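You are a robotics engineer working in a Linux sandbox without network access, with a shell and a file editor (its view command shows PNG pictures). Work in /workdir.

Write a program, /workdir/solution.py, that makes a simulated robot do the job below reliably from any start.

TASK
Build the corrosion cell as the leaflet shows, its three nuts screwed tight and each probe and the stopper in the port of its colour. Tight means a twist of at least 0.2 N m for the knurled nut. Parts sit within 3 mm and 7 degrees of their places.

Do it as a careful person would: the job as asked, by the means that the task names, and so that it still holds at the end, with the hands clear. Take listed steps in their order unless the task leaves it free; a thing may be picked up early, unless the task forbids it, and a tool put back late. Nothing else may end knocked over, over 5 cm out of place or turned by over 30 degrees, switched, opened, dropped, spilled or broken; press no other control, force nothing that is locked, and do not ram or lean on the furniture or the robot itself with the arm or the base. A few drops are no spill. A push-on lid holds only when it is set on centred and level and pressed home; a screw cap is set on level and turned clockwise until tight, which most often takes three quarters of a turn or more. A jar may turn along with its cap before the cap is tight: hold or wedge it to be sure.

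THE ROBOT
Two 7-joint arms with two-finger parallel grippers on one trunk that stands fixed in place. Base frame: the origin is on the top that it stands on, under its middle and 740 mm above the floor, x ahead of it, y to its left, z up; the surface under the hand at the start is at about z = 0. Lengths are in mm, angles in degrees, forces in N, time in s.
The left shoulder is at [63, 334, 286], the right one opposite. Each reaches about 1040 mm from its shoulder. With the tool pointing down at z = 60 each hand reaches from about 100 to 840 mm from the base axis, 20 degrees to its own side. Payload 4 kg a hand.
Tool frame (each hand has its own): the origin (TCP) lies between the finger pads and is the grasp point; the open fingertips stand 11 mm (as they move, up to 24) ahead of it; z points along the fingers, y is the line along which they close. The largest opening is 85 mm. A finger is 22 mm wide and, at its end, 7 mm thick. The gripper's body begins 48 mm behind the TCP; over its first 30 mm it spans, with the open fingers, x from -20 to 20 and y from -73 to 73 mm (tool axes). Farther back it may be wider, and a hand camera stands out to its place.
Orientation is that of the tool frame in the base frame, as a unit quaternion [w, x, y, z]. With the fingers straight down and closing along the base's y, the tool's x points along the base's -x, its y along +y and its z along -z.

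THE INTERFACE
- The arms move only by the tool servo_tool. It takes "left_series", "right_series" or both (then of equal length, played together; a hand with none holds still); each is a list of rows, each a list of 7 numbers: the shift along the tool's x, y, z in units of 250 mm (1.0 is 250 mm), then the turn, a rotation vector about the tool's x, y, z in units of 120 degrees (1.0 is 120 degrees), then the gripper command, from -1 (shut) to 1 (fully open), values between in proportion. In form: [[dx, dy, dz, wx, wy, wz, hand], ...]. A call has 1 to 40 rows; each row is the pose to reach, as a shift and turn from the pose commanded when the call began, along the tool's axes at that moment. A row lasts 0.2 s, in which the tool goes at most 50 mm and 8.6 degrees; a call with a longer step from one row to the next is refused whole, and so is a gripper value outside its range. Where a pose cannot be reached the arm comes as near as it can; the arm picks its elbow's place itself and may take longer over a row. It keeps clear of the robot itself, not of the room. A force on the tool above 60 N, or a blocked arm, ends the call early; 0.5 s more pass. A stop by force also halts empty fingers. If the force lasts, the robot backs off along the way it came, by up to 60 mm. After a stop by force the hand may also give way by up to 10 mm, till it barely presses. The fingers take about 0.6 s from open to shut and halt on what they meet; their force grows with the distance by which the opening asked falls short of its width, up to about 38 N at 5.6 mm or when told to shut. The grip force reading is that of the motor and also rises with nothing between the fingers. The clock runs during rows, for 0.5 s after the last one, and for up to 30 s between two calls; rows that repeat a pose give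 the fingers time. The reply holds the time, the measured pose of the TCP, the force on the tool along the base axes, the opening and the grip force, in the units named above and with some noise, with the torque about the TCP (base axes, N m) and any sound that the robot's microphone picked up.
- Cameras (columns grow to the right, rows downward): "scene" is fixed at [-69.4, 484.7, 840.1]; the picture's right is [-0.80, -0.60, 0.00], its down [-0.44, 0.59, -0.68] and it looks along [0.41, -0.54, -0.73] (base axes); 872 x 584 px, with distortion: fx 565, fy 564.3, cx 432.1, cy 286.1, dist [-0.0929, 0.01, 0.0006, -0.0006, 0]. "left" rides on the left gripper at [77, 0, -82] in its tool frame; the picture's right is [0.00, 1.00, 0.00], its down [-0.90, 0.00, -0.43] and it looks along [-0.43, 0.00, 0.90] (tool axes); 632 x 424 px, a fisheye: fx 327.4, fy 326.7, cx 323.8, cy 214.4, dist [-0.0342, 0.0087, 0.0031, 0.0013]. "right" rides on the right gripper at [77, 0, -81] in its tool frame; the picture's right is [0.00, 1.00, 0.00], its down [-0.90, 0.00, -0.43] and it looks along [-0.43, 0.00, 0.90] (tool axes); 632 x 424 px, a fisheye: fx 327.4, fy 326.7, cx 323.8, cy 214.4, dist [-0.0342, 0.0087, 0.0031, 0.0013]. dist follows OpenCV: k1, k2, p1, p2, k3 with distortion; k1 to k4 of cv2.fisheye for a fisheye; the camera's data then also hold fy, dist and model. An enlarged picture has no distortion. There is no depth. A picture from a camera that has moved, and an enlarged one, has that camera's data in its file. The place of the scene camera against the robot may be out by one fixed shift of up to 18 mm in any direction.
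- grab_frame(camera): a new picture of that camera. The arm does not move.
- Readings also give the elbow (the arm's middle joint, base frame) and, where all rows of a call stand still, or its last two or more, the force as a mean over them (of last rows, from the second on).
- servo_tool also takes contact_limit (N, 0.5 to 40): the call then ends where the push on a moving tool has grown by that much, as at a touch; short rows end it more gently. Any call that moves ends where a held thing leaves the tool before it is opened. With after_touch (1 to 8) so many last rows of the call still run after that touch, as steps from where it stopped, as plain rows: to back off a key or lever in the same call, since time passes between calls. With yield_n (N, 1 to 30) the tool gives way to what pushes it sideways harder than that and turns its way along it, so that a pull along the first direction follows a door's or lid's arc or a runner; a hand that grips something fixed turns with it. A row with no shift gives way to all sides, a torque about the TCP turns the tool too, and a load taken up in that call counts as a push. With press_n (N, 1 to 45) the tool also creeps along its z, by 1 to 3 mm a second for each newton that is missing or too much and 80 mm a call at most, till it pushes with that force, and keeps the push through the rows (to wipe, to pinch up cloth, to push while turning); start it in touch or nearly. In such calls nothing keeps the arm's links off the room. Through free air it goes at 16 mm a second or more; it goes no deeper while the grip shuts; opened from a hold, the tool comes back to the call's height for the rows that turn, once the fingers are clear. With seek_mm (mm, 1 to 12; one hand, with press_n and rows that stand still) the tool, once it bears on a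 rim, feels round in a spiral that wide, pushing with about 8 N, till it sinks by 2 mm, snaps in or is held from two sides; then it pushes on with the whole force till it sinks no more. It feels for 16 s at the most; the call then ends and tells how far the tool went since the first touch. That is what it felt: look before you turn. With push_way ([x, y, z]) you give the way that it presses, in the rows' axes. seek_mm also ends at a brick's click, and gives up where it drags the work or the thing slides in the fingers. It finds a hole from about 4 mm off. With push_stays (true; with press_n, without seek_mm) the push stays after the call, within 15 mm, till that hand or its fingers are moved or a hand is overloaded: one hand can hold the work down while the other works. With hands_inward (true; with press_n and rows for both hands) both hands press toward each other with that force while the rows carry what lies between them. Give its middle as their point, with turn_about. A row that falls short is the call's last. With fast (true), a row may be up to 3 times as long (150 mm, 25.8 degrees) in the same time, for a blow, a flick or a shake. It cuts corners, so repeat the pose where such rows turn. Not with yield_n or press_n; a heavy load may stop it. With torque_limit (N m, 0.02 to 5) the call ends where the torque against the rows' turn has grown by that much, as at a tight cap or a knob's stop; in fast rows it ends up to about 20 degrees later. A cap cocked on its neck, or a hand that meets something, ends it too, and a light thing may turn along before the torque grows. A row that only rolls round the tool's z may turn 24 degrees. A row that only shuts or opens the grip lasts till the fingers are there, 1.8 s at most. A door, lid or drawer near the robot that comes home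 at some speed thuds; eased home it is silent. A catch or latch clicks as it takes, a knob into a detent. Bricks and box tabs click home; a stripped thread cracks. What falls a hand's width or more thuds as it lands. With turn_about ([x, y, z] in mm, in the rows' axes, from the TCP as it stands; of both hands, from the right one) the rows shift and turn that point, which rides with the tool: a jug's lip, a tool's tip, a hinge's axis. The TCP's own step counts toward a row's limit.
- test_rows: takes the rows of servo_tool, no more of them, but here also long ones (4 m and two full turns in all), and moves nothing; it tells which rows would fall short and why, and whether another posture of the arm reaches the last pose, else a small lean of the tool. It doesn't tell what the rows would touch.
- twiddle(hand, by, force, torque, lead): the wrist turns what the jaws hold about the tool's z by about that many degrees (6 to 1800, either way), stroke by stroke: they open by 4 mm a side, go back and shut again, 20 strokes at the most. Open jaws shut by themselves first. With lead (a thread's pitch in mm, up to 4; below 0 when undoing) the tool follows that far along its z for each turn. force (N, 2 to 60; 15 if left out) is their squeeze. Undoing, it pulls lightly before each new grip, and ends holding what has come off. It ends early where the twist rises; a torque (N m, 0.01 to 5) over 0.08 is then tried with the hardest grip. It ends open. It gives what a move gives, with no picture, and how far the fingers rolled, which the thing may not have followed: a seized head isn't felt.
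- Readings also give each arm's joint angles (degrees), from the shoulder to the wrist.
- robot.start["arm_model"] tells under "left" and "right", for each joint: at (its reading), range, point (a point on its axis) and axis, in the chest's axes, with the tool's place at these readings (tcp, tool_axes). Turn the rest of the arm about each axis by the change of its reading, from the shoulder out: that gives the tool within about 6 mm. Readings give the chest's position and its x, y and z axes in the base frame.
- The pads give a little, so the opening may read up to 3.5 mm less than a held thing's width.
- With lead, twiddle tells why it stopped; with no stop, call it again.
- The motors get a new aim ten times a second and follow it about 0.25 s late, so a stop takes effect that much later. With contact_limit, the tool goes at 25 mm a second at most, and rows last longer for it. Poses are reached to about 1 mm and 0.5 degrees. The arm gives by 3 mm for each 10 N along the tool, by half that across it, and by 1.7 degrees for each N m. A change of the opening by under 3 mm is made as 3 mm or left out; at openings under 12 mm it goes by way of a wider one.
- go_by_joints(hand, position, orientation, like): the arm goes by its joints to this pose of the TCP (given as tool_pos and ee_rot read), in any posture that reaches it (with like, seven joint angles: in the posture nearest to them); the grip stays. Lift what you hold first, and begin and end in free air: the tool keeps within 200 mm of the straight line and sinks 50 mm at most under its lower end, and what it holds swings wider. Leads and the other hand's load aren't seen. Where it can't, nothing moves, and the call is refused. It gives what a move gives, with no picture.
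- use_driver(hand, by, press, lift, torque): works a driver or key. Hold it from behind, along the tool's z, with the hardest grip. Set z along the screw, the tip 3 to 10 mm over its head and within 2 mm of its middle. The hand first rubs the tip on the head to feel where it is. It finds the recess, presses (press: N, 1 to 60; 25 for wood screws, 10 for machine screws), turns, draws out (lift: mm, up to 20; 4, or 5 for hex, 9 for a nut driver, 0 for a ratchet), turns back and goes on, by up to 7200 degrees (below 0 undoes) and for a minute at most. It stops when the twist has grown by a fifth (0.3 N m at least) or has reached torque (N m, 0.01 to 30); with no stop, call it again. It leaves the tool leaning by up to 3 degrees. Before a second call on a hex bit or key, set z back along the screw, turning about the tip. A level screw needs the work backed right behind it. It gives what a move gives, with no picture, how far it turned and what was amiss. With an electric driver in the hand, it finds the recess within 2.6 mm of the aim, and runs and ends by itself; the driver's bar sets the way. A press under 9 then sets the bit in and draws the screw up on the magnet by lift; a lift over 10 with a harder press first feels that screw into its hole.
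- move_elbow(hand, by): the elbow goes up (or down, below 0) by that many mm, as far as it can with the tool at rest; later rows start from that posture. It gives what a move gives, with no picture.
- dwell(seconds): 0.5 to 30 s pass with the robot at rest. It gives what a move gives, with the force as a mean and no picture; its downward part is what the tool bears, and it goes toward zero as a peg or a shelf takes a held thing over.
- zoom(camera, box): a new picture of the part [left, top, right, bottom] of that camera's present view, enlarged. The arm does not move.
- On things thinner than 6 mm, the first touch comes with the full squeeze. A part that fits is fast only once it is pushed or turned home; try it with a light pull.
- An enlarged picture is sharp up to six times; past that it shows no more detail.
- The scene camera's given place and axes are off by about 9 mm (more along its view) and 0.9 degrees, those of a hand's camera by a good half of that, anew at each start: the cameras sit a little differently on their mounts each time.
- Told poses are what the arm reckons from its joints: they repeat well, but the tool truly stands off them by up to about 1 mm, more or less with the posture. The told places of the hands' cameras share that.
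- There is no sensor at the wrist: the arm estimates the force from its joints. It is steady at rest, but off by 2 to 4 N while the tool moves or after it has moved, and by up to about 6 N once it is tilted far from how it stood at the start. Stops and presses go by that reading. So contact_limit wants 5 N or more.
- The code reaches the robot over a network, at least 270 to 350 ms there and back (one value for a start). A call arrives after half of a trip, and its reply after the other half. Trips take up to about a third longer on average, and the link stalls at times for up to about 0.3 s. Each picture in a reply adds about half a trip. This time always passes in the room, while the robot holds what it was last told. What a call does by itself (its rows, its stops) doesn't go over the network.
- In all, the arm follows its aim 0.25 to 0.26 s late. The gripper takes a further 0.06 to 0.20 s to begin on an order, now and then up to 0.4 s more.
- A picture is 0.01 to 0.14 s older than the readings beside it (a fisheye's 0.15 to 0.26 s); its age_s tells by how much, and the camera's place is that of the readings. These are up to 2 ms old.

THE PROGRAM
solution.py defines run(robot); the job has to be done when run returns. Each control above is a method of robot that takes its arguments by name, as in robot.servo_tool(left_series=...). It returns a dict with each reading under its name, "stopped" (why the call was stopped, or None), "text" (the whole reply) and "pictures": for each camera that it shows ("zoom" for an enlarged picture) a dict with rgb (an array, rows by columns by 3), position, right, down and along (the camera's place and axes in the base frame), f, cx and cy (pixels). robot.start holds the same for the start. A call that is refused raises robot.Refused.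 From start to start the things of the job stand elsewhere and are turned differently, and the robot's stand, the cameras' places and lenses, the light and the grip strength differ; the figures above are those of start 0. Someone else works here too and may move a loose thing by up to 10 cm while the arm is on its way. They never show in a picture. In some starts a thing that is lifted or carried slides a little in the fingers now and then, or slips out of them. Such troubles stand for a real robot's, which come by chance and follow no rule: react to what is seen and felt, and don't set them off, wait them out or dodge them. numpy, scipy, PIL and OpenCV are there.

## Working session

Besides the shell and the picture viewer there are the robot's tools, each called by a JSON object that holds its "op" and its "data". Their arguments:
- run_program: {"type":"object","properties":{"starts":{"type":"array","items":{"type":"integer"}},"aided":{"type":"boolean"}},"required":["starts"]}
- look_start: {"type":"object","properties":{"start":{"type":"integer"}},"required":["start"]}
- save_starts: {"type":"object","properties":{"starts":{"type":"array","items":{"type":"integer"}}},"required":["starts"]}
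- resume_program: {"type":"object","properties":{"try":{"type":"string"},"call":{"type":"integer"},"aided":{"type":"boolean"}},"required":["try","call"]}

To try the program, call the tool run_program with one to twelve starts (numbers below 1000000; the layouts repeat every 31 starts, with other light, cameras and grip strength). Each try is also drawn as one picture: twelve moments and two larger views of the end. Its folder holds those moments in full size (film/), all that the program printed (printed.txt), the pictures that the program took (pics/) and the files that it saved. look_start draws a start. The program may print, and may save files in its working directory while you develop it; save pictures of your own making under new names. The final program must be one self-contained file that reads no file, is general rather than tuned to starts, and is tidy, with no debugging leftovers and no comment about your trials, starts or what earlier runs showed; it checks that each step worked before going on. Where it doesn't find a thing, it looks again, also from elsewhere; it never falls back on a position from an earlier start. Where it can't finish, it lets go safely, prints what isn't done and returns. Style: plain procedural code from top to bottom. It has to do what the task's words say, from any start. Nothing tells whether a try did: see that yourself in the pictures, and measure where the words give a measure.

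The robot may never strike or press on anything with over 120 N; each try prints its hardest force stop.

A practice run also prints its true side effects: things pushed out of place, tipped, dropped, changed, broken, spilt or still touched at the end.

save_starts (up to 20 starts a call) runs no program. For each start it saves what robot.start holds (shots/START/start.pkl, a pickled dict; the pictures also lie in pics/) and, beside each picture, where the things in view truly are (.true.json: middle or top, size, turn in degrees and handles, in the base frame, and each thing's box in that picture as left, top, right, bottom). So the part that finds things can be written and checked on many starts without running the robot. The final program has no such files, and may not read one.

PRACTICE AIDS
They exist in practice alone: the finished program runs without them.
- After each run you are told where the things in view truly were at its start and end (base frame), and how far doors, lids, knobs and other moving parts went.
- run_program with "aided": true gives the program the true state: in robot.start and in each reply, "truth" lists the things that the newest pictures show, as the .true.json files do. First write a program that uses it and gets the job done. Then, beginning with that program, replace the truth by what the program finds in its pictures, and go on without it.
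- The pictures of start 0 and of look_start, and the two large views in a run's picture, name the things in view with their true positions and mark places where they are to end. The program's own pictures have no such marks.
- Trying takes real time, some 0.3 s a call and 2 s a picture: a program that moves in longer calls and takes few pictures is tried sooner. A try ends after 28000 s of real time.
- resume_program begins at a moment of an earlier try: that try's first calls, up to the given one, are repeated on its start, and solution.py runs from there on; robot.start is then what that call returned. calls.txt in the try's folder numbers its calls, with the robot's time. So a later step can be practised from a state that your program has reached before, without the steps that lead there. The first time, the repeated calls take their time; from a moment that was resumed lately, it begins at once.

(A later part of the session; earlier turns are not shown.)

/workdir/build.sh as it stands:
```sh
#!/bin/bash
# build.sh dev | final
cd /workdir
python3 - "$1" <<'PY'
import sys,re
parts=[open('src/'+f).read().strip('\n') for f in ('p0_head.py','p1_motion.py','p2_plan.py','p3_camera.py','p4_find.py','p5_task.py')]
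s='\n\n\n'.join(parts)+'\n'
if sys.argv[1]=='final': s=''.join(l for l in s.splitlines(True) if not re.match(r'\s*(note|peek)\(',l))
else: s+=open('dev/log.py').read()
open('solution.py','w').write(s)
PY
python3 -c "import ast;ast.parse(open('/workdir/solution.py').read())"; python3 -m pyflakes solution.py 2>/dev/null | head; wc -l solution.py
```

```bash
cd /workdir && cat src/p5_task*
```

```text
# ---------------------------------------------------------------- taking, carrying and setting down

def seat_of(name):
    """Where a part belongs, going by the newest sight of the base or the lid. entry: how far it goes in."""
    base, lid, kind = state.things["base"], state.things["lid"], state.things[name].kind
    if kind == "probe":
        port = PROBES[name][2]
        at = on(lid, SHAPES["lid"].height * UP if port is None else PORT_RADIUS * spoke(port) + LID_THICKNESS * UP)
    elif kind == "nut":
        at = on(lid, STUD_RADIUS * spoke(state.studs[name]) + (SEAT_HEIGHT[kind] - SEAT_HEIGHT["lid"]) * UP)
    else:
        at = on(base, SEAT_HEIGHT[kind] * UP)
    entry = PROBES[name][1] if kind == "probe" else ENTRY[kind]
    return SimpleNamespace(at=at, yaw=yaw_of(base) if kind == "lid" else None, entry=entry, seat=True)


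def is_seated(name):
    thing, seat = state.things[name], seat_of(name)
    return np.linalg.norm(thing.at - seat.at) < 2.5 and (seat.yaw is None or abs(wrap(yaw_of(thing) - seat.yaw)) < 3)


def holds(hand, kind):
    return -3.6 < opening(hand) - SHAPES[kind].width < 2.5 and state.now[hand + "_grasp_force"] > 10


def hold_on(thing, hand):
    """A thing's place and axes in the tool's frame."""
    p, R = tool_pose(hand)
    return SimpleNamespace(at=R.T @ (thing.at - p), axes=R.T @ thing.axes)


def follow(name, hand):
    """Notes a held thing where the tool now has it."""
    thing, (p, R) = state.things[name], tool_pose(hand)
    thing.at, thing.axes = p + R @ state.hold.at, R @ state.hold.axes


def let_go(hand, way):
    set_opening(hand, opening(hand) + 13)
    p, R = state.aim[hand]
    play(hand, steps((p, R), (p + 25 * way, R), 8) + steps((p + 25 * way, R), (p + 110 * way, R), 30))


def take(name, plan):
    """Looks at a thing from above and from close by, grips it and lifts it. Tells whether it did."""
    thing, hand = state.things[name], plan.hand
    planned = copy_of(thing)
    p, R = grip_pose(thing.kind, thing.at, plan.take, plan.lean, plan.side)
    way = way_in(thing.kind, thing.at, R)
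    set_opening(hand, SHAPES[thing.kind].width + 20)
    if not travel(hand, p + HOVER * way, R) or not reaches(hand, p, R):
        return False
    for stand_off in (45, 0):
        note("take", name, stand_off)
        seen = sight(name, look(hand))
        as_planned = seen and apart(thing.at, planned.at) < 6 and abs(wrap(yaw_of(thing) - yaw_of(planned))) < 10
        aim = grip_pose(thing.kind, thing.at, plan.take, plan.lean, plan.side)[0] + stand_off * way
        if not as_planned or move(hand, aim, R, contact_limit=12)["stopped"]:
            move(hand, p + HOVER * way, R, step=15)
            if not seen:
                find_again(name, hand)
            return False
    set_opening(hand, 0)
    if not holds(hand, thing.kind):
        set_opening(hand, max(opening(hand), SHAPES[thing.kind].width) + 13)
        move(hand, p + HOVER * way, R, step=15)
        return False
    note("gripped", name)
    state.hold, thing.in_port = hold_on(thing, hand), False
    state.hold.at[1] = -plan.side * SHAPES[thing.kind].wall
    move(hand, aim + 110 * way, R, step=15)
    return True


def pose_for(plan):
    """The tool's pose that has the held thing level at the plan's goal."""
    R = tool_axes(plan.leave, plan.lean)
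    R = turn(np.cross(R @ state.hold.axes[:, 2], UP), math.degrees(1)) @ R
    if plan.goal.yaw is not None:
        R = turn(UP, plan.goal.yaw - bearing(R @ state.hold.axes[:, 0])) @ R
    return plan.goal.at - R @ state.hold.at, R


def plan_route(name, hand, p, R, twist):
    """How a held thing passes all others on its way to over the pose: best low, and over the bare table.

    Gives the height, the bow, and how much of the hand's twist is made before setting out; the rest is made on arrival.
    """
    shape, rod = SHAPES[state.things[name].kind], PROBES[name][1] if name in PROBES else 0.0
    load = state.hold.at + drum(shape.radius, -rod, shape.height, 16) @ state.hold.axes.T
    boxes, rows = np.vstack([hand_boxes(shape.width), [[load.min(0), load.max(0)]]]), obstacles([name])
    (p0, R0), bystanders, options = state.aim[hand], obstacles([name, *state.cell]), []
    for z in np.arange(max(p0[2], p[2]), max(p0[2], p[2], 370) + 1, 15):
        for early in {twist, 0.0}:
            leaving = [(within_reach(hand, level_with(p0, z), R0)[0], turn(UP, a) @ R0) for a in np.linspace(0, early, 8)]
            arriving = [(level_with(p, z), turn(UP, a) @ R) for a in np.linspace(early - twist, 0, 8)]
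            for bow in (0, -70, 70, -140, 140):
                poses = route(hand, leaving[-1], arriving[0], bow)
                lack = max(0.0, 18 - min(room(boxes, *pose, rows) for pose in leaving + poses + arriving))
                cost = lack + z / 50 + abs(bow) / 100 + 0.5 * (early != twist) + 0.4 * overflown(poses, bystanders)
                options.append((cost, z, bow, early))
        if min(options)[0] < z / 50 + 0.3:
            break
    note("carry", name, *min(options), twist)
    return min(options)[1:]


def carry(name, plan):
    """Takes a held thing to a place over its goal. Tells whether it got there."""
    hand, kind = plan.hand, state.things[name].kind
    (p0, R0), (p, R) = state.aim[hand], pose_for(plan)
    p = p + max(plan.goal.entry + 50, 110 - plan.goal.at[2]) * way_in(kind, plan.goal.at, R)
    twist = twist_of(hand, p, R) - twist_of(hand, p0, R0)
    twist = twist if plan.lean == 0 and abs(twist) > 40 else 0.0
    z, bow, early = plan_route(name, hand, p, R, twist)
    start, end = within_reach(hand, level_with(p0, z), R0)[0], level_with(p, z)
    going = z < p0[2] + 2 or not move(hand, start, step=25)["stopped"]
    if going and early:
        going = swing(hand, start, turn(UP, early) @ R0) and holds(hand, kind)
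    going = going and not play(hand, route(hand, state.aim[hand], (end, turn(UP, early - twist) @ R), bow))["stopped"]
    if going and early != twist:
        going = swing(hand, end, R) and holds(hand, kind)
    return going and not move(hand, p, R, step=25)["stopped"] and np.linalg.norm(tool_pose(hand)[0] - p) < 10


def sight_load(name, plan):
    """Measures anew how a thing sits in the grip and where its seat is. Tells whether both are still there."""
    hand, kind = plan.hand, state.things[name].kind
    view = look(hand)
    follow(name, hand)
    if not holds(hand, kind):
        return False
    if sight_held(name, view):
        state.hold = hold_on(state.things[name], hand)
    if plan.goal.seat and kind != "lid" and apart(state.things[name].at, plan.goal.at) < 20:
        if not sight_cell(view) and "lid" not in state.cell:
            return False
        plan.goal = seat_of(name)
    return True


def has_caught(name, plan):
    """Whether a thing that was lowered has stopped short of its goal."""
    thing = state.things[name]
    follow(name, plan.hand)
    note("touch", name, thing.at - plan.goal.at)
    if thing.at[2] > plan.goal.at[2] + 2:
        sight_load(name, plan)
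    return holds(plan.hand, thing.kind) and thing.at[2] > plan.goal.at[2] + 2


def set_down(name, plan):
    """Lowers a held thing to its goal by sight and then by touch; where it catches, feels round and tries to the side."""
    thing, hand, entry = state.things[name], plan.hand, plan.goal.entry
    way = way_in(thing.kind, plan.goal.at, state.aim[hand][1])
    note("over", name)
    if not sight_load(name, plan):
        return False
    for nudge in NUDGES:
        p, R = pose_for(plan)
        move(hand, p + (entry + 10) * way, R, step=6, contact_limit=12)
        note("enter", name, nudge)
        if not sight_load(name, plan):
            return False
        p, R = pose_for(plan)
        p = p + turn(UP, heading_of(R)) @ [*nudge, 0]
        above = (p + (entry + 8) * way, R)
        poses = steps(state.aim[hand], above, 3) + [above] + steps(above, (p - 3 * way, R), 3)
        play(hand, poses + poses[-1:], contact_limit=8)
        caught = has_caught(name, plan)
        if caught and plan.goal.seat and thing.kind != "probe":
            play(hand, [state.aim[hand]] * 2, press_n=8, seek_mm=3, push_way=(R.T @ -UP).tolist())
            caught = has_caught(name, plan)
        if not caught:
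            return holds(hand, thing.kind)
        move(hand, state.aim[hand][0] + (plan.goal.at[2] + entry + 10 - thing.at[2]) * way, step=6)
    return False


def deliver(name, plan):
    """Carries a held thing to the plan's goal and leaves it there. Tells whether it did; if not, it may still be held."""
    thing, hand = state.things[name], plan.hand
    note("lifted", name)
    arrived = sight_load(name, plan) and carry(name, plan) and set_down(name, plan)
    if holds(hand, thing.kind) and not arrived:
        return False
    follow(name, hand)
    if apart(thing.at, plan.goal.at) < 6:
        thing.at[2], thing.axes, thing.in_port = plan.goal.at[2], turn(UP, yaw_of(thing)), plan.goal.seat and name in PROBES
    if arrived:
        let_go(hand, way_in(thing.kind, thing.at, state.aim[hand][1]))
    note("after", name)
    if not (arrived and sight_left(name, look(hand))):
        find_again(name, hand)
    return arrived


def sight_left(name, view):
    """Checks on a thing that the hand has just left, and on the cell that it may stand in."""
    thing = state.things[name]
    if name != "lid" and apart(thing.at, state.things["base"].at) < PLATE_HALF:
        sight_cell(view)
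    return sight_height(name, view) if thing.in_port else sight(name, view)


def study_base(hand, heading):
    """Looks at the base from close above, and for it if it is not there."""
    p, R = grip_pose("lid", seat_of("lid").at, heading)
    set_opening(hand, 85)
    note("study", "base")
    if travel(hand, p + 90 * UP, R) and not sight_cell(look(hand)):
        before, parts = state.things["base"], {name: state.things.pop(name) for name in state.cell[1:]}
        find_again("base", hand)
        state.things.update(parts)
        move_cell(before)


def put_back(name, plan, origin):
    """Returns a held thing that did not go in to where it was taken from."""
    deliver(name, SimpleNamespace(**{**vars(plan), "leave": plan.take, "goal": resting_goal(name, origin)}))
    if holds(plan.hand, state.things[name].kind):
        raise Unfinished(f"the {name} goes neither to its seat nor back")
    if "lid" not in state.cell:
        study_base(plan.hand, plan.leave)


def fit_part(name):
    """Brings a part to its seat, by way of the table where no one grip does it, and tries again after a mishap."""
    shunned = []
    for _ in range(16):
        plan = plan_move(name, seat_of(name), shunned)
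        if not plan:
            raise Unfinished(f"no grip reaches the {name}")
        note("plan", name, plan)
        if name == "lid" and plan.goal.seat:
            study_base(plan.hand, plan.leave)  # The lid will hide it.
            plan.goal = seat_of(name)
        origin = state.things[name].at.copy()
        if take(name, plan):
            if deliver(name, plan) and is_seated(name):
                state.cell.append(name)
                return
            if holds(plan.hand, state.things[name].kind):
                put_back(name, plan, origin)
        shunned = shunned + [plan] if apart(origin, state.things[name].at) < 6 else []
    raise Unfinished(f"the {name} does not go to its seat")


# ---------------------------------------------------------------- the nuts

def stroke(hand, back, forth=0.0, sink=0.0):
    """Opens, rolls back, shuts on the nut and turns it clockwise."""
    p, R = state.aim[hand]
    loose = (SHAPES["nut"].width + 10) / 42.5 - 1
    out = np.linspace(0, back, math.ceil(back / 22.5) + 1).tolist() + [back]
    home = np.linspace(0, 1, math.ceil(forth / 22.5) + 1).tolist() + [1.0]
    rows = [[0, 0, 0, 0, 0, -angle / 120, loose] for angle in out]
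    rows += [[0, 0, share * sink / 250, 0, 0, (share * forth - back) / 120, -1] for share in home]
    reply = ask("servo_tool", **{hand + "_series": rows})
    state.grip[hand] = -1.0
    track(hand, p + sink * R[:, 2], R @ turn(UP, forth - back), sure=not reply["stopped"])


def resists(hand):
    """Takes a new grip on the nut and turns slowly. Tells whether the twist rises to what is asked for."""
    stroke(hand, 60)
    p, R = state.aim[hand]
    return bool(play(hand, [(p, R @ turn(UP, angle)) for angle in np.arange(2.5, 61, 2.5)], torque_limit=TIGHT)["stopped"])


def turn_nut(name, stance, degrees):
    """Turns a nut on its stud, stroke by stroke, and measures its height afterward. Tells whether it is tight."""
    nut, hand = state.things[name], stance.hand
    p, R = grip_pose("nut", nut.at, stance.heading)
    set_opening(hand, SHAPES["nut"].width + 13)
    if not travel(hand, p + 60 * UP, R):
        raise Unfinished(f"the {hand} arm finds no way to the {name}")
    note("stand", name)
    view = look(hand)
    sight_cell(view)
    if not sight(name, view) or move(hand, *grip_pose("nut", nut.at, stance.heading), contact_limit=12)["stopped"]:
        raise Unfinished(f"the fingers do not get round the {name}")
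    count = max(1, round((degrees - 60) / (2 * stance.sweep)))
    sink = min(PITCH * degrees / 360, max(0.0, thread_left(name)))
    for k in range(count):
        stroke(hand, stance.sweep * (2 if k else 1), 2 * stance.sweep, sink / count)
        if not holds(hand, "nut"):
            raise Unfinished(f"the {name} is no longer between the fingers")
    tight = resists(hand)
    set_opening(hand, SHAPES["nut"].width + 13)
    move(hand, state.aim[hand][0] + 60 * UP, step=15)
    nut.at = nut.at - sink * UP
    note("turned", name, tight)
    view = look(hand)
    sight_cell(view)
    sight_height(name, view)
    note("gains", name, tight, thread_left(name))
    return tight and thread_left(name) < 3


def thread_left(name):
    """How far a nut stands above the lid."""
    return state.things[name].at[2] - state.things["lid"].at[2] - LID_THICKNESS


def handiest_nut(stud):
    """Of the nuts that are not on a stud yet, the one that is easiest to bring to this one."""
    options = []
    for name in [name for name in NUTS if name not in state.studs]:
        state.studs[name] = stud
        plan = plan_move(name, seat_of(name), ())
        del state.studs[name]
        options.append((plan.cost + 30 * (not plan.goal.seat) if plan else math.inf, name))
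    return min(options)[1]


def fit_nuts():
    """Runs all three nuts down to just short of the lid, so that it is not pulled askew, then tightens them in turn.

    The pads slip on a nut only at more than the twist asked for, so the strokes cannot overdo it.
    """
    stances = {}
    for stud in STUD_BEARINGS:
        name = handiest_nut(stud)
        state.studs[name] = stud
        fit_part(name)
        stances[name] = plan_stance(name)
        turn_nut(name, stances[name], 360 * (THREAD / PITCH - 0.5))
    for degrees in (600, 420):
        for name in state.studs:
            turn_nut(name, stances[name], degrees)
    loose = list(state.studs)
    for degrees in (240, 600, 600, 600):
        loose = [name for name in loose if not turn_nut(name, stances[name], degrees)]
    if loose:
        raise Unfinished("not tight: " + ", ".join(loose))


# ---------------------------------------------------------------- the job

def begin(robot):
    state.robot, state.now = robot, robot.start
    state.aim = {hand: tool_pose(hand) for hand in HANDS}
    state.trust, state.grip = dict.fromkeys(HANDS, 1), dict.fromkeys(HANDS, 1.0)
    state.parked, state.calibrated = dict.fromkeys(HANDS, False), dict.fromkeys(HANDS, False)
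    state.mounts = {hand: np.zeros(6) for hand in HANDS}
    state.things, state.cell, state.studs, state.table_tone, state.begun = {}, ["base"], {}, {}, False


def clear_hands():
    """Sets down by touch whatever a hand still holds, and takes both hands away."""
    for hand in HANDS:
        if state.grip[hand] == -1 and opening(hand) > 1.5:
            move(hand, level_with(state.aim[hand][0], 20), step=5, contact_limit=8)
            let_go(hand, UP)
    for hand in HANDS:
        park(hand)


def run(robot):
    begin(robot)
    to_do = ["disc", "cap", "tube", "lid", "nuts", *PROBES]
    try:
        survey()
        while to_do:
            if to_do[0] == "nuts":
                fit_nuts()
            else:
                fit_part(to_do[0])
            del to_do[0]
    except (Unfinished, robot.Refused) as trouble:
        print(f"Stopped: {trouble}. Not done: {', '.join(to_do)}.")
    clear_hands()
```

```bash
cd /workdir && mkdir -p dev/src_014 && cp src/* dev/src_014/ && ./build.sh final && cat dev/drop.py dev/log.py dev/sub.py dev/off.py dev/t_dry.py; cat /tmp/v.py | head -30
```

```text
1490 solution.py

def _true(name,near):
    th=state.things.get(name) or new_thing(name,near); key={'probe':name.replace('first ','').replace('second ','')}.get(th.kind,th.kind)
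    c=[t for t in TRUTH[0] if t['name'].endswith(key) and (th.kind=='probe' or t['name']!='gas tube')]
    others=[o.at for n,o in state.things.items() if n!=name and o.kind==th.kind and (th.kind!='probe' or PROBES[n][0]==PROBES[name][0])]
    c=[t for t in c if all(apart(t['centre'],o)>6 for o in others)]
    return min(c,key=lambda t:apart(t['centre'],near)) if c else None
def _zoom(hand,view,at,radius):
    uv=project(view,np.array([at],float))[0]; half=max(50,1.5*radius*327/np.linalg.norm(view.eye-at))
    l,t=np.clip(uv[0]-half*1.49,0,632-2.98*half),np.clip(uv[1]-half,0,424-2*half)
    if half>150: return
    pic=ask('zoom',camera=hand,box=[int(l),int(t),int(l+2.98*half),int(t+2*half)])['pictures']['zoom']
    i=len(_META)-1; cv2.imwrite('z%03d.png'%i,pic['rgb'][...,::-1]); _META[i]['zoom']={k:v for k,v in pic.items() if k!='rgb'}; pickle.dump(_META,open('meta.pkl','wb'))
def _drop(name,rng,mode):
    thing=state.things[name]
    if thing.kind=='nut': state.studs[name]=STUD_BEARINGS[NUTS.index(name)]
    places=resting_places(name); goal=resting_goal(name,places[rng.integers(min(4,len(places)))])
    if mode=='route': goal=seat_of(name)
    for _ in range(3):
        plan=plan_carry(name,goal,HANDS,LEANS[:7],())
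        if not plan: return
        if take(name,plan): break
    else: return
    hand=plan.hand; sight_load(name,plan)
    if mode=='route':
        (p0,R0),(p,R)=state.aim[hand],pose_for(plan); p=p+max(goal.entry+50,110-goal.at[2])*UP
        z,bow,early=plan_route(name,hand,p,R,0.0); start=within_reach(hand,level_with(p0,z),R0)[0]
        move(hand,start,step=25); poses=route(hand,state.aim[hand],(level_with(p,z),R),bow); k=max(1,int(len(poses)*rng.uniform(0.15,1.05)))
        play(hand,poses[:k])
    else:
        carry(name,plan); p,R=state.aim[hand]
        if mode=='tilt':
            move(hand,p+25*UP,R); lean={'tube':-62,'lid':-20}.get(thing.kind,-75)
            move(hand,p+25*UP,tool_axes(heading_of(R),lean))
    if opening(hand)>2: set_opening(hand,85)
    ask('dwell',seconds=2); follow(name,hand); lost=state.things.pop(name); note('dropped',name,mode,lost.at)
    rise(hand); set_opening(hand,85); t=None; rows=obstacles()
    for z,twist,x,y in [(330,0,-60,0),(330,70,-30,90),(330,-70,-30,-90)]:
        R=tool_axes(bearing(lost.at-SHOULDER[hand])+twist); p,R=within_reach(hand,level_with(lost.at+R@[x,y,0],z),R)
        if room(hand_boxes(85),p,R,rows)>15 and travel(hand,p,R): note('far',name); look(hand); t=t or _true(name,lost.at)
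    print(name,mode,lost.at.round(),'->',t and (t['centre'],t['tilt']))
    if not t: return
    at=np.array(t['centre']); hand=min(HANDS,key=lambda h:abs(apart(at,SHOULDER[h])-400))
    if t['tilt']>2 or at[2]>60 or rng.random()<0.4:
        for twist in (0,110,-110):
            R=tool_axes(bearing(at-SHOULDER[hand])+twist)
            for z in (at[2]+(190 if thing.kind in('lid','tube') else 150),at[2]+220,330):
                p,R=within_reach(hand,level_with(at+R@[20,0,0],z),R)
                if strain(hand,p,R)<200 and clearance(p,R,85,UP,rows)>15 and travel(hand,p,R):
                    note('near',name); v=look(hand); _zoom(hand,v,at,{'probe':50}.get(thing.kind,SHAPES[thing.kind].radius)); break
    if t['tilt']<2 and thing.kind!='probe':
        lost.at=level_with(at,t['foot_top_z'][0]); lost.axes=turn(UP,t['yaw']); state.things[name]=lost
        if thing.kind=='lid': lost.at=lost.at-8.5*lost.axes[:,1]
        return True
    if thing.kind in('lid','tube'): lost.at=level_with(at,30); state.things[name]=lost
def run(robot):
    _set_truth(robot.start); begin(robot)
    try:
        survey(); rng=np.random.default_rng(int(state.things['base'].at[0]*10))
        if yaw_of(state.things['base'])>0:
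            for name in ('disc','cap','tube','lid'): fit_part(name)
            for name in NUTS: _drop(name,rng,'route') and _drop(name,rng,'route')
            for name in PROBES: _drop(name,rng,'route')
        else:
            for name in ('disc','cap',*NUTS): _drop(name,rng,'route' if name in('disc','cap') else 'tilt') and _drop(name,rng,'tilt') and _drop(name,rng,'tilt')
            _drop('tube',rng,'route') and _drop('tube',rng,'tilt')
            _drop('lid',rng,'route')
    except Exception:
        traceback.print_exc(file=_LOG); _LOG.flush(); print('CRASH')
    note('end')


import pickle, time, traceback
TRUTH=[None]; _LOG=open('log.txt','w'); _META=[]; _TAG=[('start',)]; _T0=time.time()
def _fmt(x):
    if isinstance(x,SimpleNamespace): return '{'+' '.join(f'{k}={_fmt(v)}' for k,v in vars(x).items())+'}'
    if isinstance(x,(float,np.floating)): return '%.2f'%x
    if isinstance(x,dict): return ' '.join(f'{k}={_fmt(v)}' for k,v in x.items())
    if isinstance(x,list): return '['+' '.join(map(_fmt,x))+']'
    if isinstance(x,np.ndarray): return str(x.round(2).tolist())
    return str(x)
def note(*a):
    if a[0] not in('fit','candidate','mount','carry','plan'): _TAG[0]=a
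    print('## %.0f %.0f'%(state.now['clock'],time.time()-_T0),*map(_fmt,a),file=_LOG,flush=True)
def _set_truth(r):
    t=r.get('truth')
    if t is not None: TRUTH[0]=t['things'] if isinstance(t,dict) else t
_ask=ask; _N=[0]
def ask(method,**k):
    h=k.get('hand') or k.get('camera') or ('left' if 'left_series' in k else 'right' if 'right_series' in k else None)
    opts={a:b for a,b in k.items() if a not in('left_series','right_series','hand','like','orientation')}
    try: r=_ask(method,**k)
    except state.robot.Refused as e:
        print('   REFUSED',method,h,_fmt(opts)[:200],str(e)[:300],file=_LOG,flush=True); raise
    _N[0]+=1
    extra=[l[:260] for l in r['text'].split('\n') if l and not l.startswith(('left_','right_','chest','clock','truth','left joints','right joints'))]
    if method=='grab_frame':
        _set_truth(r)
        tag=_TAG[0]; nm=tag[1] if len(tag)>1 and isinstance(tag[1],str) else ''
        if TRUTH[0] and nm in state.things:
            th=state.things[nm]; key={'probe':nm.replace('first ','').replace('second ',''),'base':'cell base'}.get(th.kind,th.kind)
            c=[t for t in TRUTH[0] if t['name'].endswith(key) and (th.kind=='probe' or t['name']!='gas tube')]
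            c.sort(key=lambda t:np.linalg.norm(np.array(t['centre'])-tool_pose(h)[0]))
            print('   truth',len(_META),[(t['centre'],t['yaw'],t['tilt'],t['foot_top_z']) for t in c[:1]],file=_LOG,flush=True)
    elif method=='test_rows':
        if 'every row' not in r['text']: print('  ',_N[0],'test_rows',r['text'][:400],file=_LOG,flush=True)
    elif method not in('dwell','zoom') and h:
        print('  ',_N[0],method[:5],h[0],r[h+'_tool_pos'],'F',r[h+'_wrist_force'],'Tz',r[h+'_torque'][2],'w',r[h+'_width'],r[h+'_grasp_force'],'j',[round(v) for v in r[h+'_joint angles']],{a:b for a,b in opts.items() if a!='position'} or '',extra or '',file=_LOG,flush=True)
    return r
_make_view=make_view
def make_view(hand,picture,p,width):
    _META.append(dict(tag=tuple(_fmt(x) if not isinstance(x,(str,int,float)) else x for x in _TAG[0]),hand=hand,picture={k:v for k,v in picture.items() if k!='rgb'},p=list(p),width=width,truth=TRUTH[0],call=_N[0],mount=state.mounts[hand].copy(),things={n:(t.kind,t.at.copy(),t.axes.copy(),{'in_port':t.in_port}) for n,t in state.things.items()}))
    print('   view',len(_META)-1,file=_LOG,flush=True)
    cv2.imwrite('v%03d.png'%(len(_META)-1),picture['rgb'][...,::-1])
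    pickle.dump(_META,open('meta.pkl','wb'))
    return _make_view(hand,picture,p,width)
_run=run
def run(robot):
    _set_truth(robot.start)
    try: _run(robot)
    except Exception:
        traceback.print_exc(file=_LOG); _LOG.flush(); print('CRASH')
    note('end')
def sub(f,a,b):
    s=open('/workdir/src/'+f).read(); assert s.count(a)==1,(f,a,s.count(a)); open('/workdir/src/'+f,'w').write(s.replace(a,b))
def between(f,a,b,new):
    s=open('/workdir/src/'+f).read(); i=s.index(a); j=s.index(b,i) if b else len(s); open('/workdir/src/'+f,'w').write(s[:i]+new+s[j:])
import sys,time,pickle,os,re
sys.path.insert(0,'/workdir/dev')
for f in ('p0_head.py','p1_motion.py','p2_plan.py','p3_camera.py','p4_find.py'):
    if os.path.exists('/workdir/src/'+f): exec(compile(open('/workdir/src/'+f).read(),f,'exec'))
from truth import *
from show import tile
np.set_printoptions(precision=2,suppress=True,linewidth=200)
RUNS=['011_start%d'%s for s in (1,2,3,6,7,10,11,12,14,18)]
def note(*a): pass
def load(run,cal=True):
    state.M=pickle.load(open(f'/workdir/runs/{run}/meta.pkl','rb')); state.run=run
    state.mounts={h:np.zeros(6) for h in HANDS}; state.calibrated=dict.fromkeys(HANDS,False); state.things={}; state.table_tone={}; state.begun=False
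    f=f'/workdir/runs/{run}/mounts.pkl'
    if cal and os.path.exists(f): state.mounts=pickle.load(open(f,'rb')); state.calibrated=dict.fromkeys(HANDS,True)
    elif cal and np.any(state.M[-1]['mount']):
        for m in state.M: state.mounts[m['hand']]=m['mount']
        state.calibrated=dict.fromkeys(HANDS,True)
    return state.M
def view(i):
    m=state.M[i]; pic=dict(m['picture']); pic['rgb']=cv2.imread(f'/workdir/runs/{state.run}/v{i:03d}.png')[...,::-1].copy()
    return make_view(m['hand'],pic,m['p'],m['width'])
def things_at(i):
    out={}
    for n,v in state.M[i]['things'].items():
        out[n]=new_thing(n,v[1],0 if np.ndim(v[2]) else v[2])
        if np.ndim(v[2]): out[n].axes=v[2]
        if len(v)>3: vars(out[n]).update(v[3])
    return out
def tags(pat): return [i for i,m in enumerate(state.M) if re.search(pat,' '.join(map(str,m['tag'])))]
def draw(v,thing,size=None):
    e=seen_edges(thing,v)[0]; al=outline(thing,thing.axes.T@(v.eye-thing.at)); uv=project(v,on(thing,e[:,:3])); a=project(v,on(thing,al[:,:3]))
    c=(a.min(0)+a.max(0))/2; half=(a.max(0)-a.min(0)).max()/2*1.15+6; size=size or 300; k=size/2/half
    A=np.array([[k,0,size/2-k*c[0]],[0,k,size/2-k*c[1]]]); im=cv2.warpAffine(v.picture['rgb'][...,::-1].copy(),A,(size,size),flags=cv2.INTER_CUBIC)
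    for q in uv@A[:,:2].T+A[:,2]: cv2.circle(im,tuple(np.rint(q*16).astype(int)),12,(255,0,255),-1,cv2.LINE_AA,4)
    return im
# dry run of the task logic with a kinematic stand-in for the robot and perfect sight
import sys,time,pickle,os,re,json,glob
for f in ('p0_head.py','p1_motion.py','p2_plan.py','p3_camera.py','p4_find.py','p5_task.py'): exec(compile(open('/workdir/src/'+f).read(),f,'exec'))
_src=open('/workdir/dev/p4_aided_old.py').read(); exec(_src[:_src.index('def is_table')].replace("new_thing('nut',c)","new_thing(NUTS[0],c)").replace("new_thing('probe',c+rod*UP)","new_thing([n for n in PROBES if n.endswith(k)][0],c+rod*UP)"))
def truth_things(s):
    seen=[]
    for f in glob.glob(f'/workdir/shots/{s}/**/*.true.json',recursive=True):
        t=json.load(open(f)); seen+=_things_from(t['things'] if isinstance(t,dict) else t)
    out={}
    for k,t in seen:
        if any(apart(t.at,o.at)<5 and o.kind==t.kind for o in out.values()): continue
        names=[n for n in (NUTS if k=='nut' else [n for n in PROBES if n.endswith(k)] if t.kind=='probe' else [k]) if n not in out]
        if names: t.name=names[0]; out[names[0]]=t
    return out
class Fake:
    class Refused(Exception): pass
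    def __init__(s):
        s.pose={h:around(h,0,350,400) for h in HANDS}; s.w=dict.fromkeys(HANDS,85.); s.t=0; s.start=s.reply(); s.n=0
    def reply(s):
        r={'clock':s.t,'stopped':None,'text':''}
        for h in HANDS:
            x,y,z,w=Rotation.from_matrix(s.pose[h][1]).as_quat(); r.update({h+'_tool_pos':list(s.pose[h][0]),h+'_ee_rot':[w,x,y,z],h+'_width':s.w[h],h+'_grasp_force':20,h+'_torque':[0,0,0.3*(len(state.studs)==3 and thread_left(list(state.studs)[-1])<0.2) if hasattr(state,'studs') else 0]})
        return r
    def servo_tool(s,left_series=None,right_series=None,contact_limit=None,torque_limit=None,**k):
        h='left' if left_series else 'right'; rows=np.array(left_series or right_series); p,R=s.pose[h]; assert len(rows)<=40
        d=np.diff(np.vstack([np.zeros(7),rows]),axis=0); assert np.linalg.norm(d[:,:3],axis=1).max()*250<=50,d
        for r in d: assert np.linalg.norm(r[3:6])*120<=(8.6 if np.abs(r[[0,1,3,4]]).max()>1e-9 else 24),r
        r=rows[-1]; s.pose[h]=(p+R@r[:3]*250-(R[:,2]*3 if contact_limit in(8,) else 0),R@turn(r[3:6],120)); s.w[h]=(r[6]+1)*42.5 if r[6]>-1 else SHAPES[state.things[CUR[0]].kind].width; s.t+=0.2*len(rows)+1; s.n+=1
        for r in rows:
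            q=(p+R@r[:3]*250,R@turn(r[3:6],120)); dist=np.linalg.norm(q[0]-WRIST_TO_TCP*q[1][:,2]-SHOULDER[h]); j=posture(h,*q)
            if not 255<dist<725 or abs(j[5])>115 or abs(j[6])>170: W.add((CUR[0],int(round(dist,-1)),int(round(j[5],-1)),int(round(j[6],-1))))
        return {**s.reply(),'stopped':'torque' if torque_limit else None}
    def go_by_joints(s,hand,position,orientation,like):
        w,x,y,z=orientation; s.pose[hand]=(np.array(position),Rotation.from_quat([x,y,z,w]).as_matrix()); s.t+=4; s.n+=1; return s.reply()
    def test_rows(s,**k): return {'text':''}
CUR=['disc']; W=set()
def note(*a):
    if len(a)>1 and isinstance(a[1],str) and a[1] in state.things: CUR[0]=a[1]
    if a[0]=='plan' and (a[2].lean or a[2].cost>35): L.append('<%s %s %d %d %.0f>'%(a[1][:7],a[2].hand[0],a[2].lean,a[2].take,a[2].cost))
    if a[0]=='carry' and a[2]-a[3]/50>4: L.append('%s c%.1f z%.0f b%.0f%s'%(a[1][:7],a[2]-a[3]/50,*a[3:5],' late'*int(a[5]!=a[6])))
def look(h): return None
def sight(*a): return True
sight_held=sight_height=sight
def survey():
    state.things=truth_things(S); assert len(state.things)==16,sorted(state.things)
    feet=[rows[rows[:,2]<25] for rows in [robot_body(),*map(body,state.things.values())]]; state.table,state.begun=ConvexHull(np.vstack(feet)[:,:2]).equations,True
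if __name__=='__main__':
  for S in map(int,sys.argv[1:]):
    L=[]; W=set(); t0=time.time(); r=Fake()
    try: run(r)
    except AssertionError as e: print('ASSERT',str(e)[:300])
    print(S,'%.0fs cpu, %.0fs %d calls'%(time.time()-t0,r.t,r.n),'|'.join(L),W or '',flush=True)
import sys; sys.path.insert(0,'/workdir/dev')
from off import *
def crop(v,at,half,size=300):
    c=project(v,np.array([at],float))[0]; half=half*327/np.linalg.norm(v.eye-at); k=size/2/half
    return cv2.warpAffine(v.picture['rgb'][...,::-1].copy(),np.array([[k,0,size/2-k*c[0]],[0,k,size/2-k*c[1]]]),(size,size),flags=cv2.INTER_CUBIC)
if __name__=='__main__':
  items=[]
  for run,sel,at,half in (('015_start16',slice(-4,None),[227,-247,7],40),('015_start8',slice(-2,None),[285,13,24],45),('015_start9',slice(-3,None),[276,-170,14],35),('015_start18',slice(-2,None),[282,-361,7],70),('015_start18',slice(-2,None),[357,-193,110],75)):
    M=load(run)
    for i in tags('far|near')[sel]: items.append((crop(view(i),at,half),f'{run[-2:]} {i}'))
  M=load('015_start16')
  for i in tags('take disc 45')[:1]+tags('far')[:1]: items.append((crop(view(i),[109,104,7] if i<tags('far')[0] else [224,68,21],40),f'up {i}'))
  tile(items,5)
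```

```bash
cd /workdir && cat dev/sum.py; grep -h -B1 -A1 "left the tool" runs/014_start*/log.txt | cut -c1-170 | head -70
```

```text
import sys,re,collections,numpy as np
SUP=collections.defaultdict(list)
for run in sys.argv[1:]:
    L=open(f'/workdir/runs/{run}/log.txt').read().split('\n'); out=[]; tag=''; touch=[]; grip=0; last=''
    for l in L:
        if l.startswith('##'):
            w=l.split(' ',3); t=w[1]; b=w[3]
            if b.startswith('fit '):
                m=re.match(r'fit (.*?) \[(.*?)\] \[(.*?)\] (\S+) (\S+) (\S+)',b); n=m[1].split()[-1]; d=np.array(eval(m[3])); s=float(m[6])
                k='probe' if n in('electrode','stopper','probe') or m[1]=='gas tube' else n
                SUP[k+'@'+tag].append(s)
                least={"base":.55,"holder":.4,"leaflet":.3,"lid":.45,"tube":.2,"disc":.42,"cap":.5,"nut":.47,"probe":.4}[k]
                if s<least: out.append(f'{t}:low({k}@{tag} {s})')
                elif np.linalg.norm(d)>2.5 and tag!='take45': out.append(f'{t}:jump({k}@{tag} {d.round(1).tolist()} {s})')
            elif b.startswith('touch'):
                z=eval(b[b.index('['):])[2]
                if abs(z)>1.5: out.append(f'{t}:{b}')
            elif b.startswith(('find_again','still')): out.append(f'{t}:{b}')
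            elif b.startswith('gains'): out.append(b.split()[-2][0]+b.split()[-1][:-1])
            elif b.startswith('enter') and not b.endswith('(0, 0)'): out.append(f'{t}:{b}')
            if not b.startswith(('fit','candidate','mount','carry','plan')): tag=b.split()[0]+(b.split()[-1] if b.startswith('take') else ''); last=b
        else:
            m=re.search(r' w (\S+) (\S+) ',l)
            if m and float(m[1])>3: grip=max(grip,float(m[2]))
            if 'left the tool' in l: out.append(f'{t}:SLIP({last} at {re.search(r"\[.*?\]",l)[0]})')
            elif 'REFUSED' in l or 'Error' in l or 'crack' in l or 'test_rows' in l or 'fall short' in l or 'fell short' in l: out.append(f'{t}:'+l.strip()[:170])
            elif 'torque_limit' in l: pass
            elif 'seek_mm' in l: out.append('SEEK')
            elif 'stopped' in l and 'as much as was asked' not in l: out.append(f'{t}:'+l[l.index('stopped'):][:130])
            elif 'stopped' in l and not (tag=='enter'): out.append(f'{t}:contact({last})')
    print(run,'grip',grip,'|',' '.join(out)[:1500],'\n')
print(' '.join(f'{k}:{min(v):.2f}/{np.median(v):.2f}' for k,v in sorted(SUP.items())))
## 219 338 gripped disc
   86 servo r [212.1, 123.0, 79.6] F [-0.3, 0.7, -1.6] Tz 0.04 w 0.0 21.7 j [70, 38, -2, 98, 1, 44, -52]  ['stopped in row 4 (right hand): the held thing left the tool; t
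## 220 340 lifted disc
--
   143 servo r [153.3, -47.9, 163.7] F [-0.5, 0.2, -0.8] Tz -0.01 w 51.5 37.3 j [62, 11, -12, 125, 3, 44, -45]  
   144 go_by r [154.1, -47.9, 164.0] F [-1.1, 1.1, 0.1] Tz 0.06 w 0.0 28.3 j [68, 11, -4, 125, 1, 44, 11]  ['heard: thud', 'stopped (right hand): the held thing left the 
## 333 469 after cap
--
## 1606 2337 gripped first graphite electrode
   657 servo r [408.5, -304.2, 188.2] F [-1.3, 2.1, -0.6] Tz -0.02 w 0.0 28.5 j [3, 14, -1, 114, 0, 51, 16]  ['stopped in row 5 (right hand): the held thing left the tool
## 1608 2339 lifted first graphite electrode
--
## 282 434 carry cap 9.64 162.08 0 0.00 0.00
   117 servo l [113.1, 549.3, 162.3] F [2.9, -0.1, -2.6] Tz -0.08 w 9.2 2.9 j [-73, 13, 5, 125, -2, 57, 0]  ['stopped in row 3 (left hand): the held thing left the tool; 
## 285 437 after cap
--
## 590 742 gripped lid
   260 servo l [379.3, 432.7, 132.0] F [1.0, -0.7, -2.7] Tz -0.14 w 0.0 23.8 j [-16, 19, 2, 122, -1, 39, 39]  ['stopped in row 7 (left hand): the held thing left the tool
## 592 745 lifted lid
--
## 723 873 gripped first nut
   320 servo l [466.1, 67.5, 89.2] F [1.4, -1.5, -1.6] Tz -0.2 w 0.0 24.6 j [33, 38, 0, 96, 1, 46, 136]  ['stopped in row 5 (left hand): the held thing left the tool; the
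## 725 875 lifted first nut
--
## 1123 1459 carry third nut 2.71 135.27 0 0.00 0.00
   456 servo l [158.7, -99.1, 135.5] F [1.3, 3.1, -0.7] Tz -0.01 w 0.0 24.0 j [66, 38, -10, 88, 0, 68, -26]  ['heard: thud', 'stopped in row 14 (left hand): the held thin
## 1127 1463 after third nut
--
## 281 401 gripped cap
   115 servo r [199.1, 202.3, 106.5] F [0.7, -0.8, -0.6] Tz 0.0 w 11.1 3.1 j [74, 44, -2, 80, 2, 56, -6]  ['stopped in row 7 (right hand): the held thing left the tool; t
## 283 403 lifted cap
--
   396 servo r [411.5, 137.5, 198.1] F [2.1, 0.0, -0.9] Tz -0.05 w 26.9 23.3 j [52, 42, -2, 64, 2, 73, -4]  
   397 servo r [393.6, 69.4, 198.4] F [1.6, -0.1, -0.3] Tz 0.11 w 0.0 17.6 j [49, 34, -1, 80, 0, 66, -4]  ['heard: thud', 'stopped in row 3 (right hand): the held thing l
## 921 1304 after first nut
--
## 214 334 gripped disc
   85 servo l [259.9, 159.0, 103.8] F [-0.8, -0.2, -0.9] Tz -0.06 w 0.0 15.5 j [41, 16, 1, 136, 0, 28, 0]  ['stopped in row 6 (left hand): the held thing left the tool; t
## 216 336 lifted disc
--
## 366 495 gripped tube
   166 servo l [201.1, 17.3, 189.8] F [-1.8, 0.4, -0.4] Tz -0.06 w 0.0 21.9 j [62, 13, -4, 115, 1, 51, 4]  ['stopped in row 9 (left hand): the held thing left the tool; t
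## 368 497 lifted tube
--
## 704 923 fit third nut [319.92, -32.33, 109.67] [-0.03, 0.03, 0.05] -80.27 0.21 0.96
   316 servo l [313.4, -24.5, 40.9] F [-1.2, 2.8, 2.7] Tz -0.03 w 0.0 20.5 j [46, 44, -12, 99, 11, 46, -14] {'contact_limit': 12} ['stopped in row 18 (left hand): the hel
## 709 929 enter third nut (0, 0)
--
   89 go_by l [451.1, 181.9, 168.1] F [0.3, 0.3, -1.5] Tz -0.04 w 38.9 33.4 j [19, 24, -2, 104, 1, 52, 5]  
   90 servo l [308.0, 101.6, 167.6] F [1.3, -0.3, 0.3] Tz 0.0 w 0.7 2.7 j [33, 16, -11, 118, 4, 47, 2]  ['heard: thud', 'stopped in row 7 (left hand): the held thing left
## 232 360 after disc
--
   220 servo l [290.7, 514.6, 220.4] F [0.1, 0.5, -3.2] Tz 0.02 w 5.9 32.8 j [-37, 5, 2, 119, 0, 56, 9]  
   221 servo l [279.1, 230.0, 220.1] F [0.7, 0.5, 0.1] Tz -0.02 w 0.0 27.4 j [-6, -2, -29, 126, -1, 56, -7]  ['heard: thud', 'stopped in row 13 (left hand): the held thin
## 490 632 after tube
--
## 455 597 gripped lid
   205 servo l [527.6, 445.4, 90.2] F [-0.3, -0.1, -0.9] Tz -0.12 w 0.0 17.5 j [-14, 38, 0, 97, 1, 46, 74]  ['stopped in row 4 (left hand): the held thing left the tool; 
## 457 599 lifted lid
--
## 936 1309 gripped second nut
   375 servo r [437.5, -37.4, 106.2] F [0.4, 0.2, -0.8] Tz -0.06 w 0.0 18.0 j [36, 36, -2, 96, 2, 48, 11]  ['stopped in row 6 (right hand): the held thing left the tool; 
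## 938 1311 lifted second nut
```

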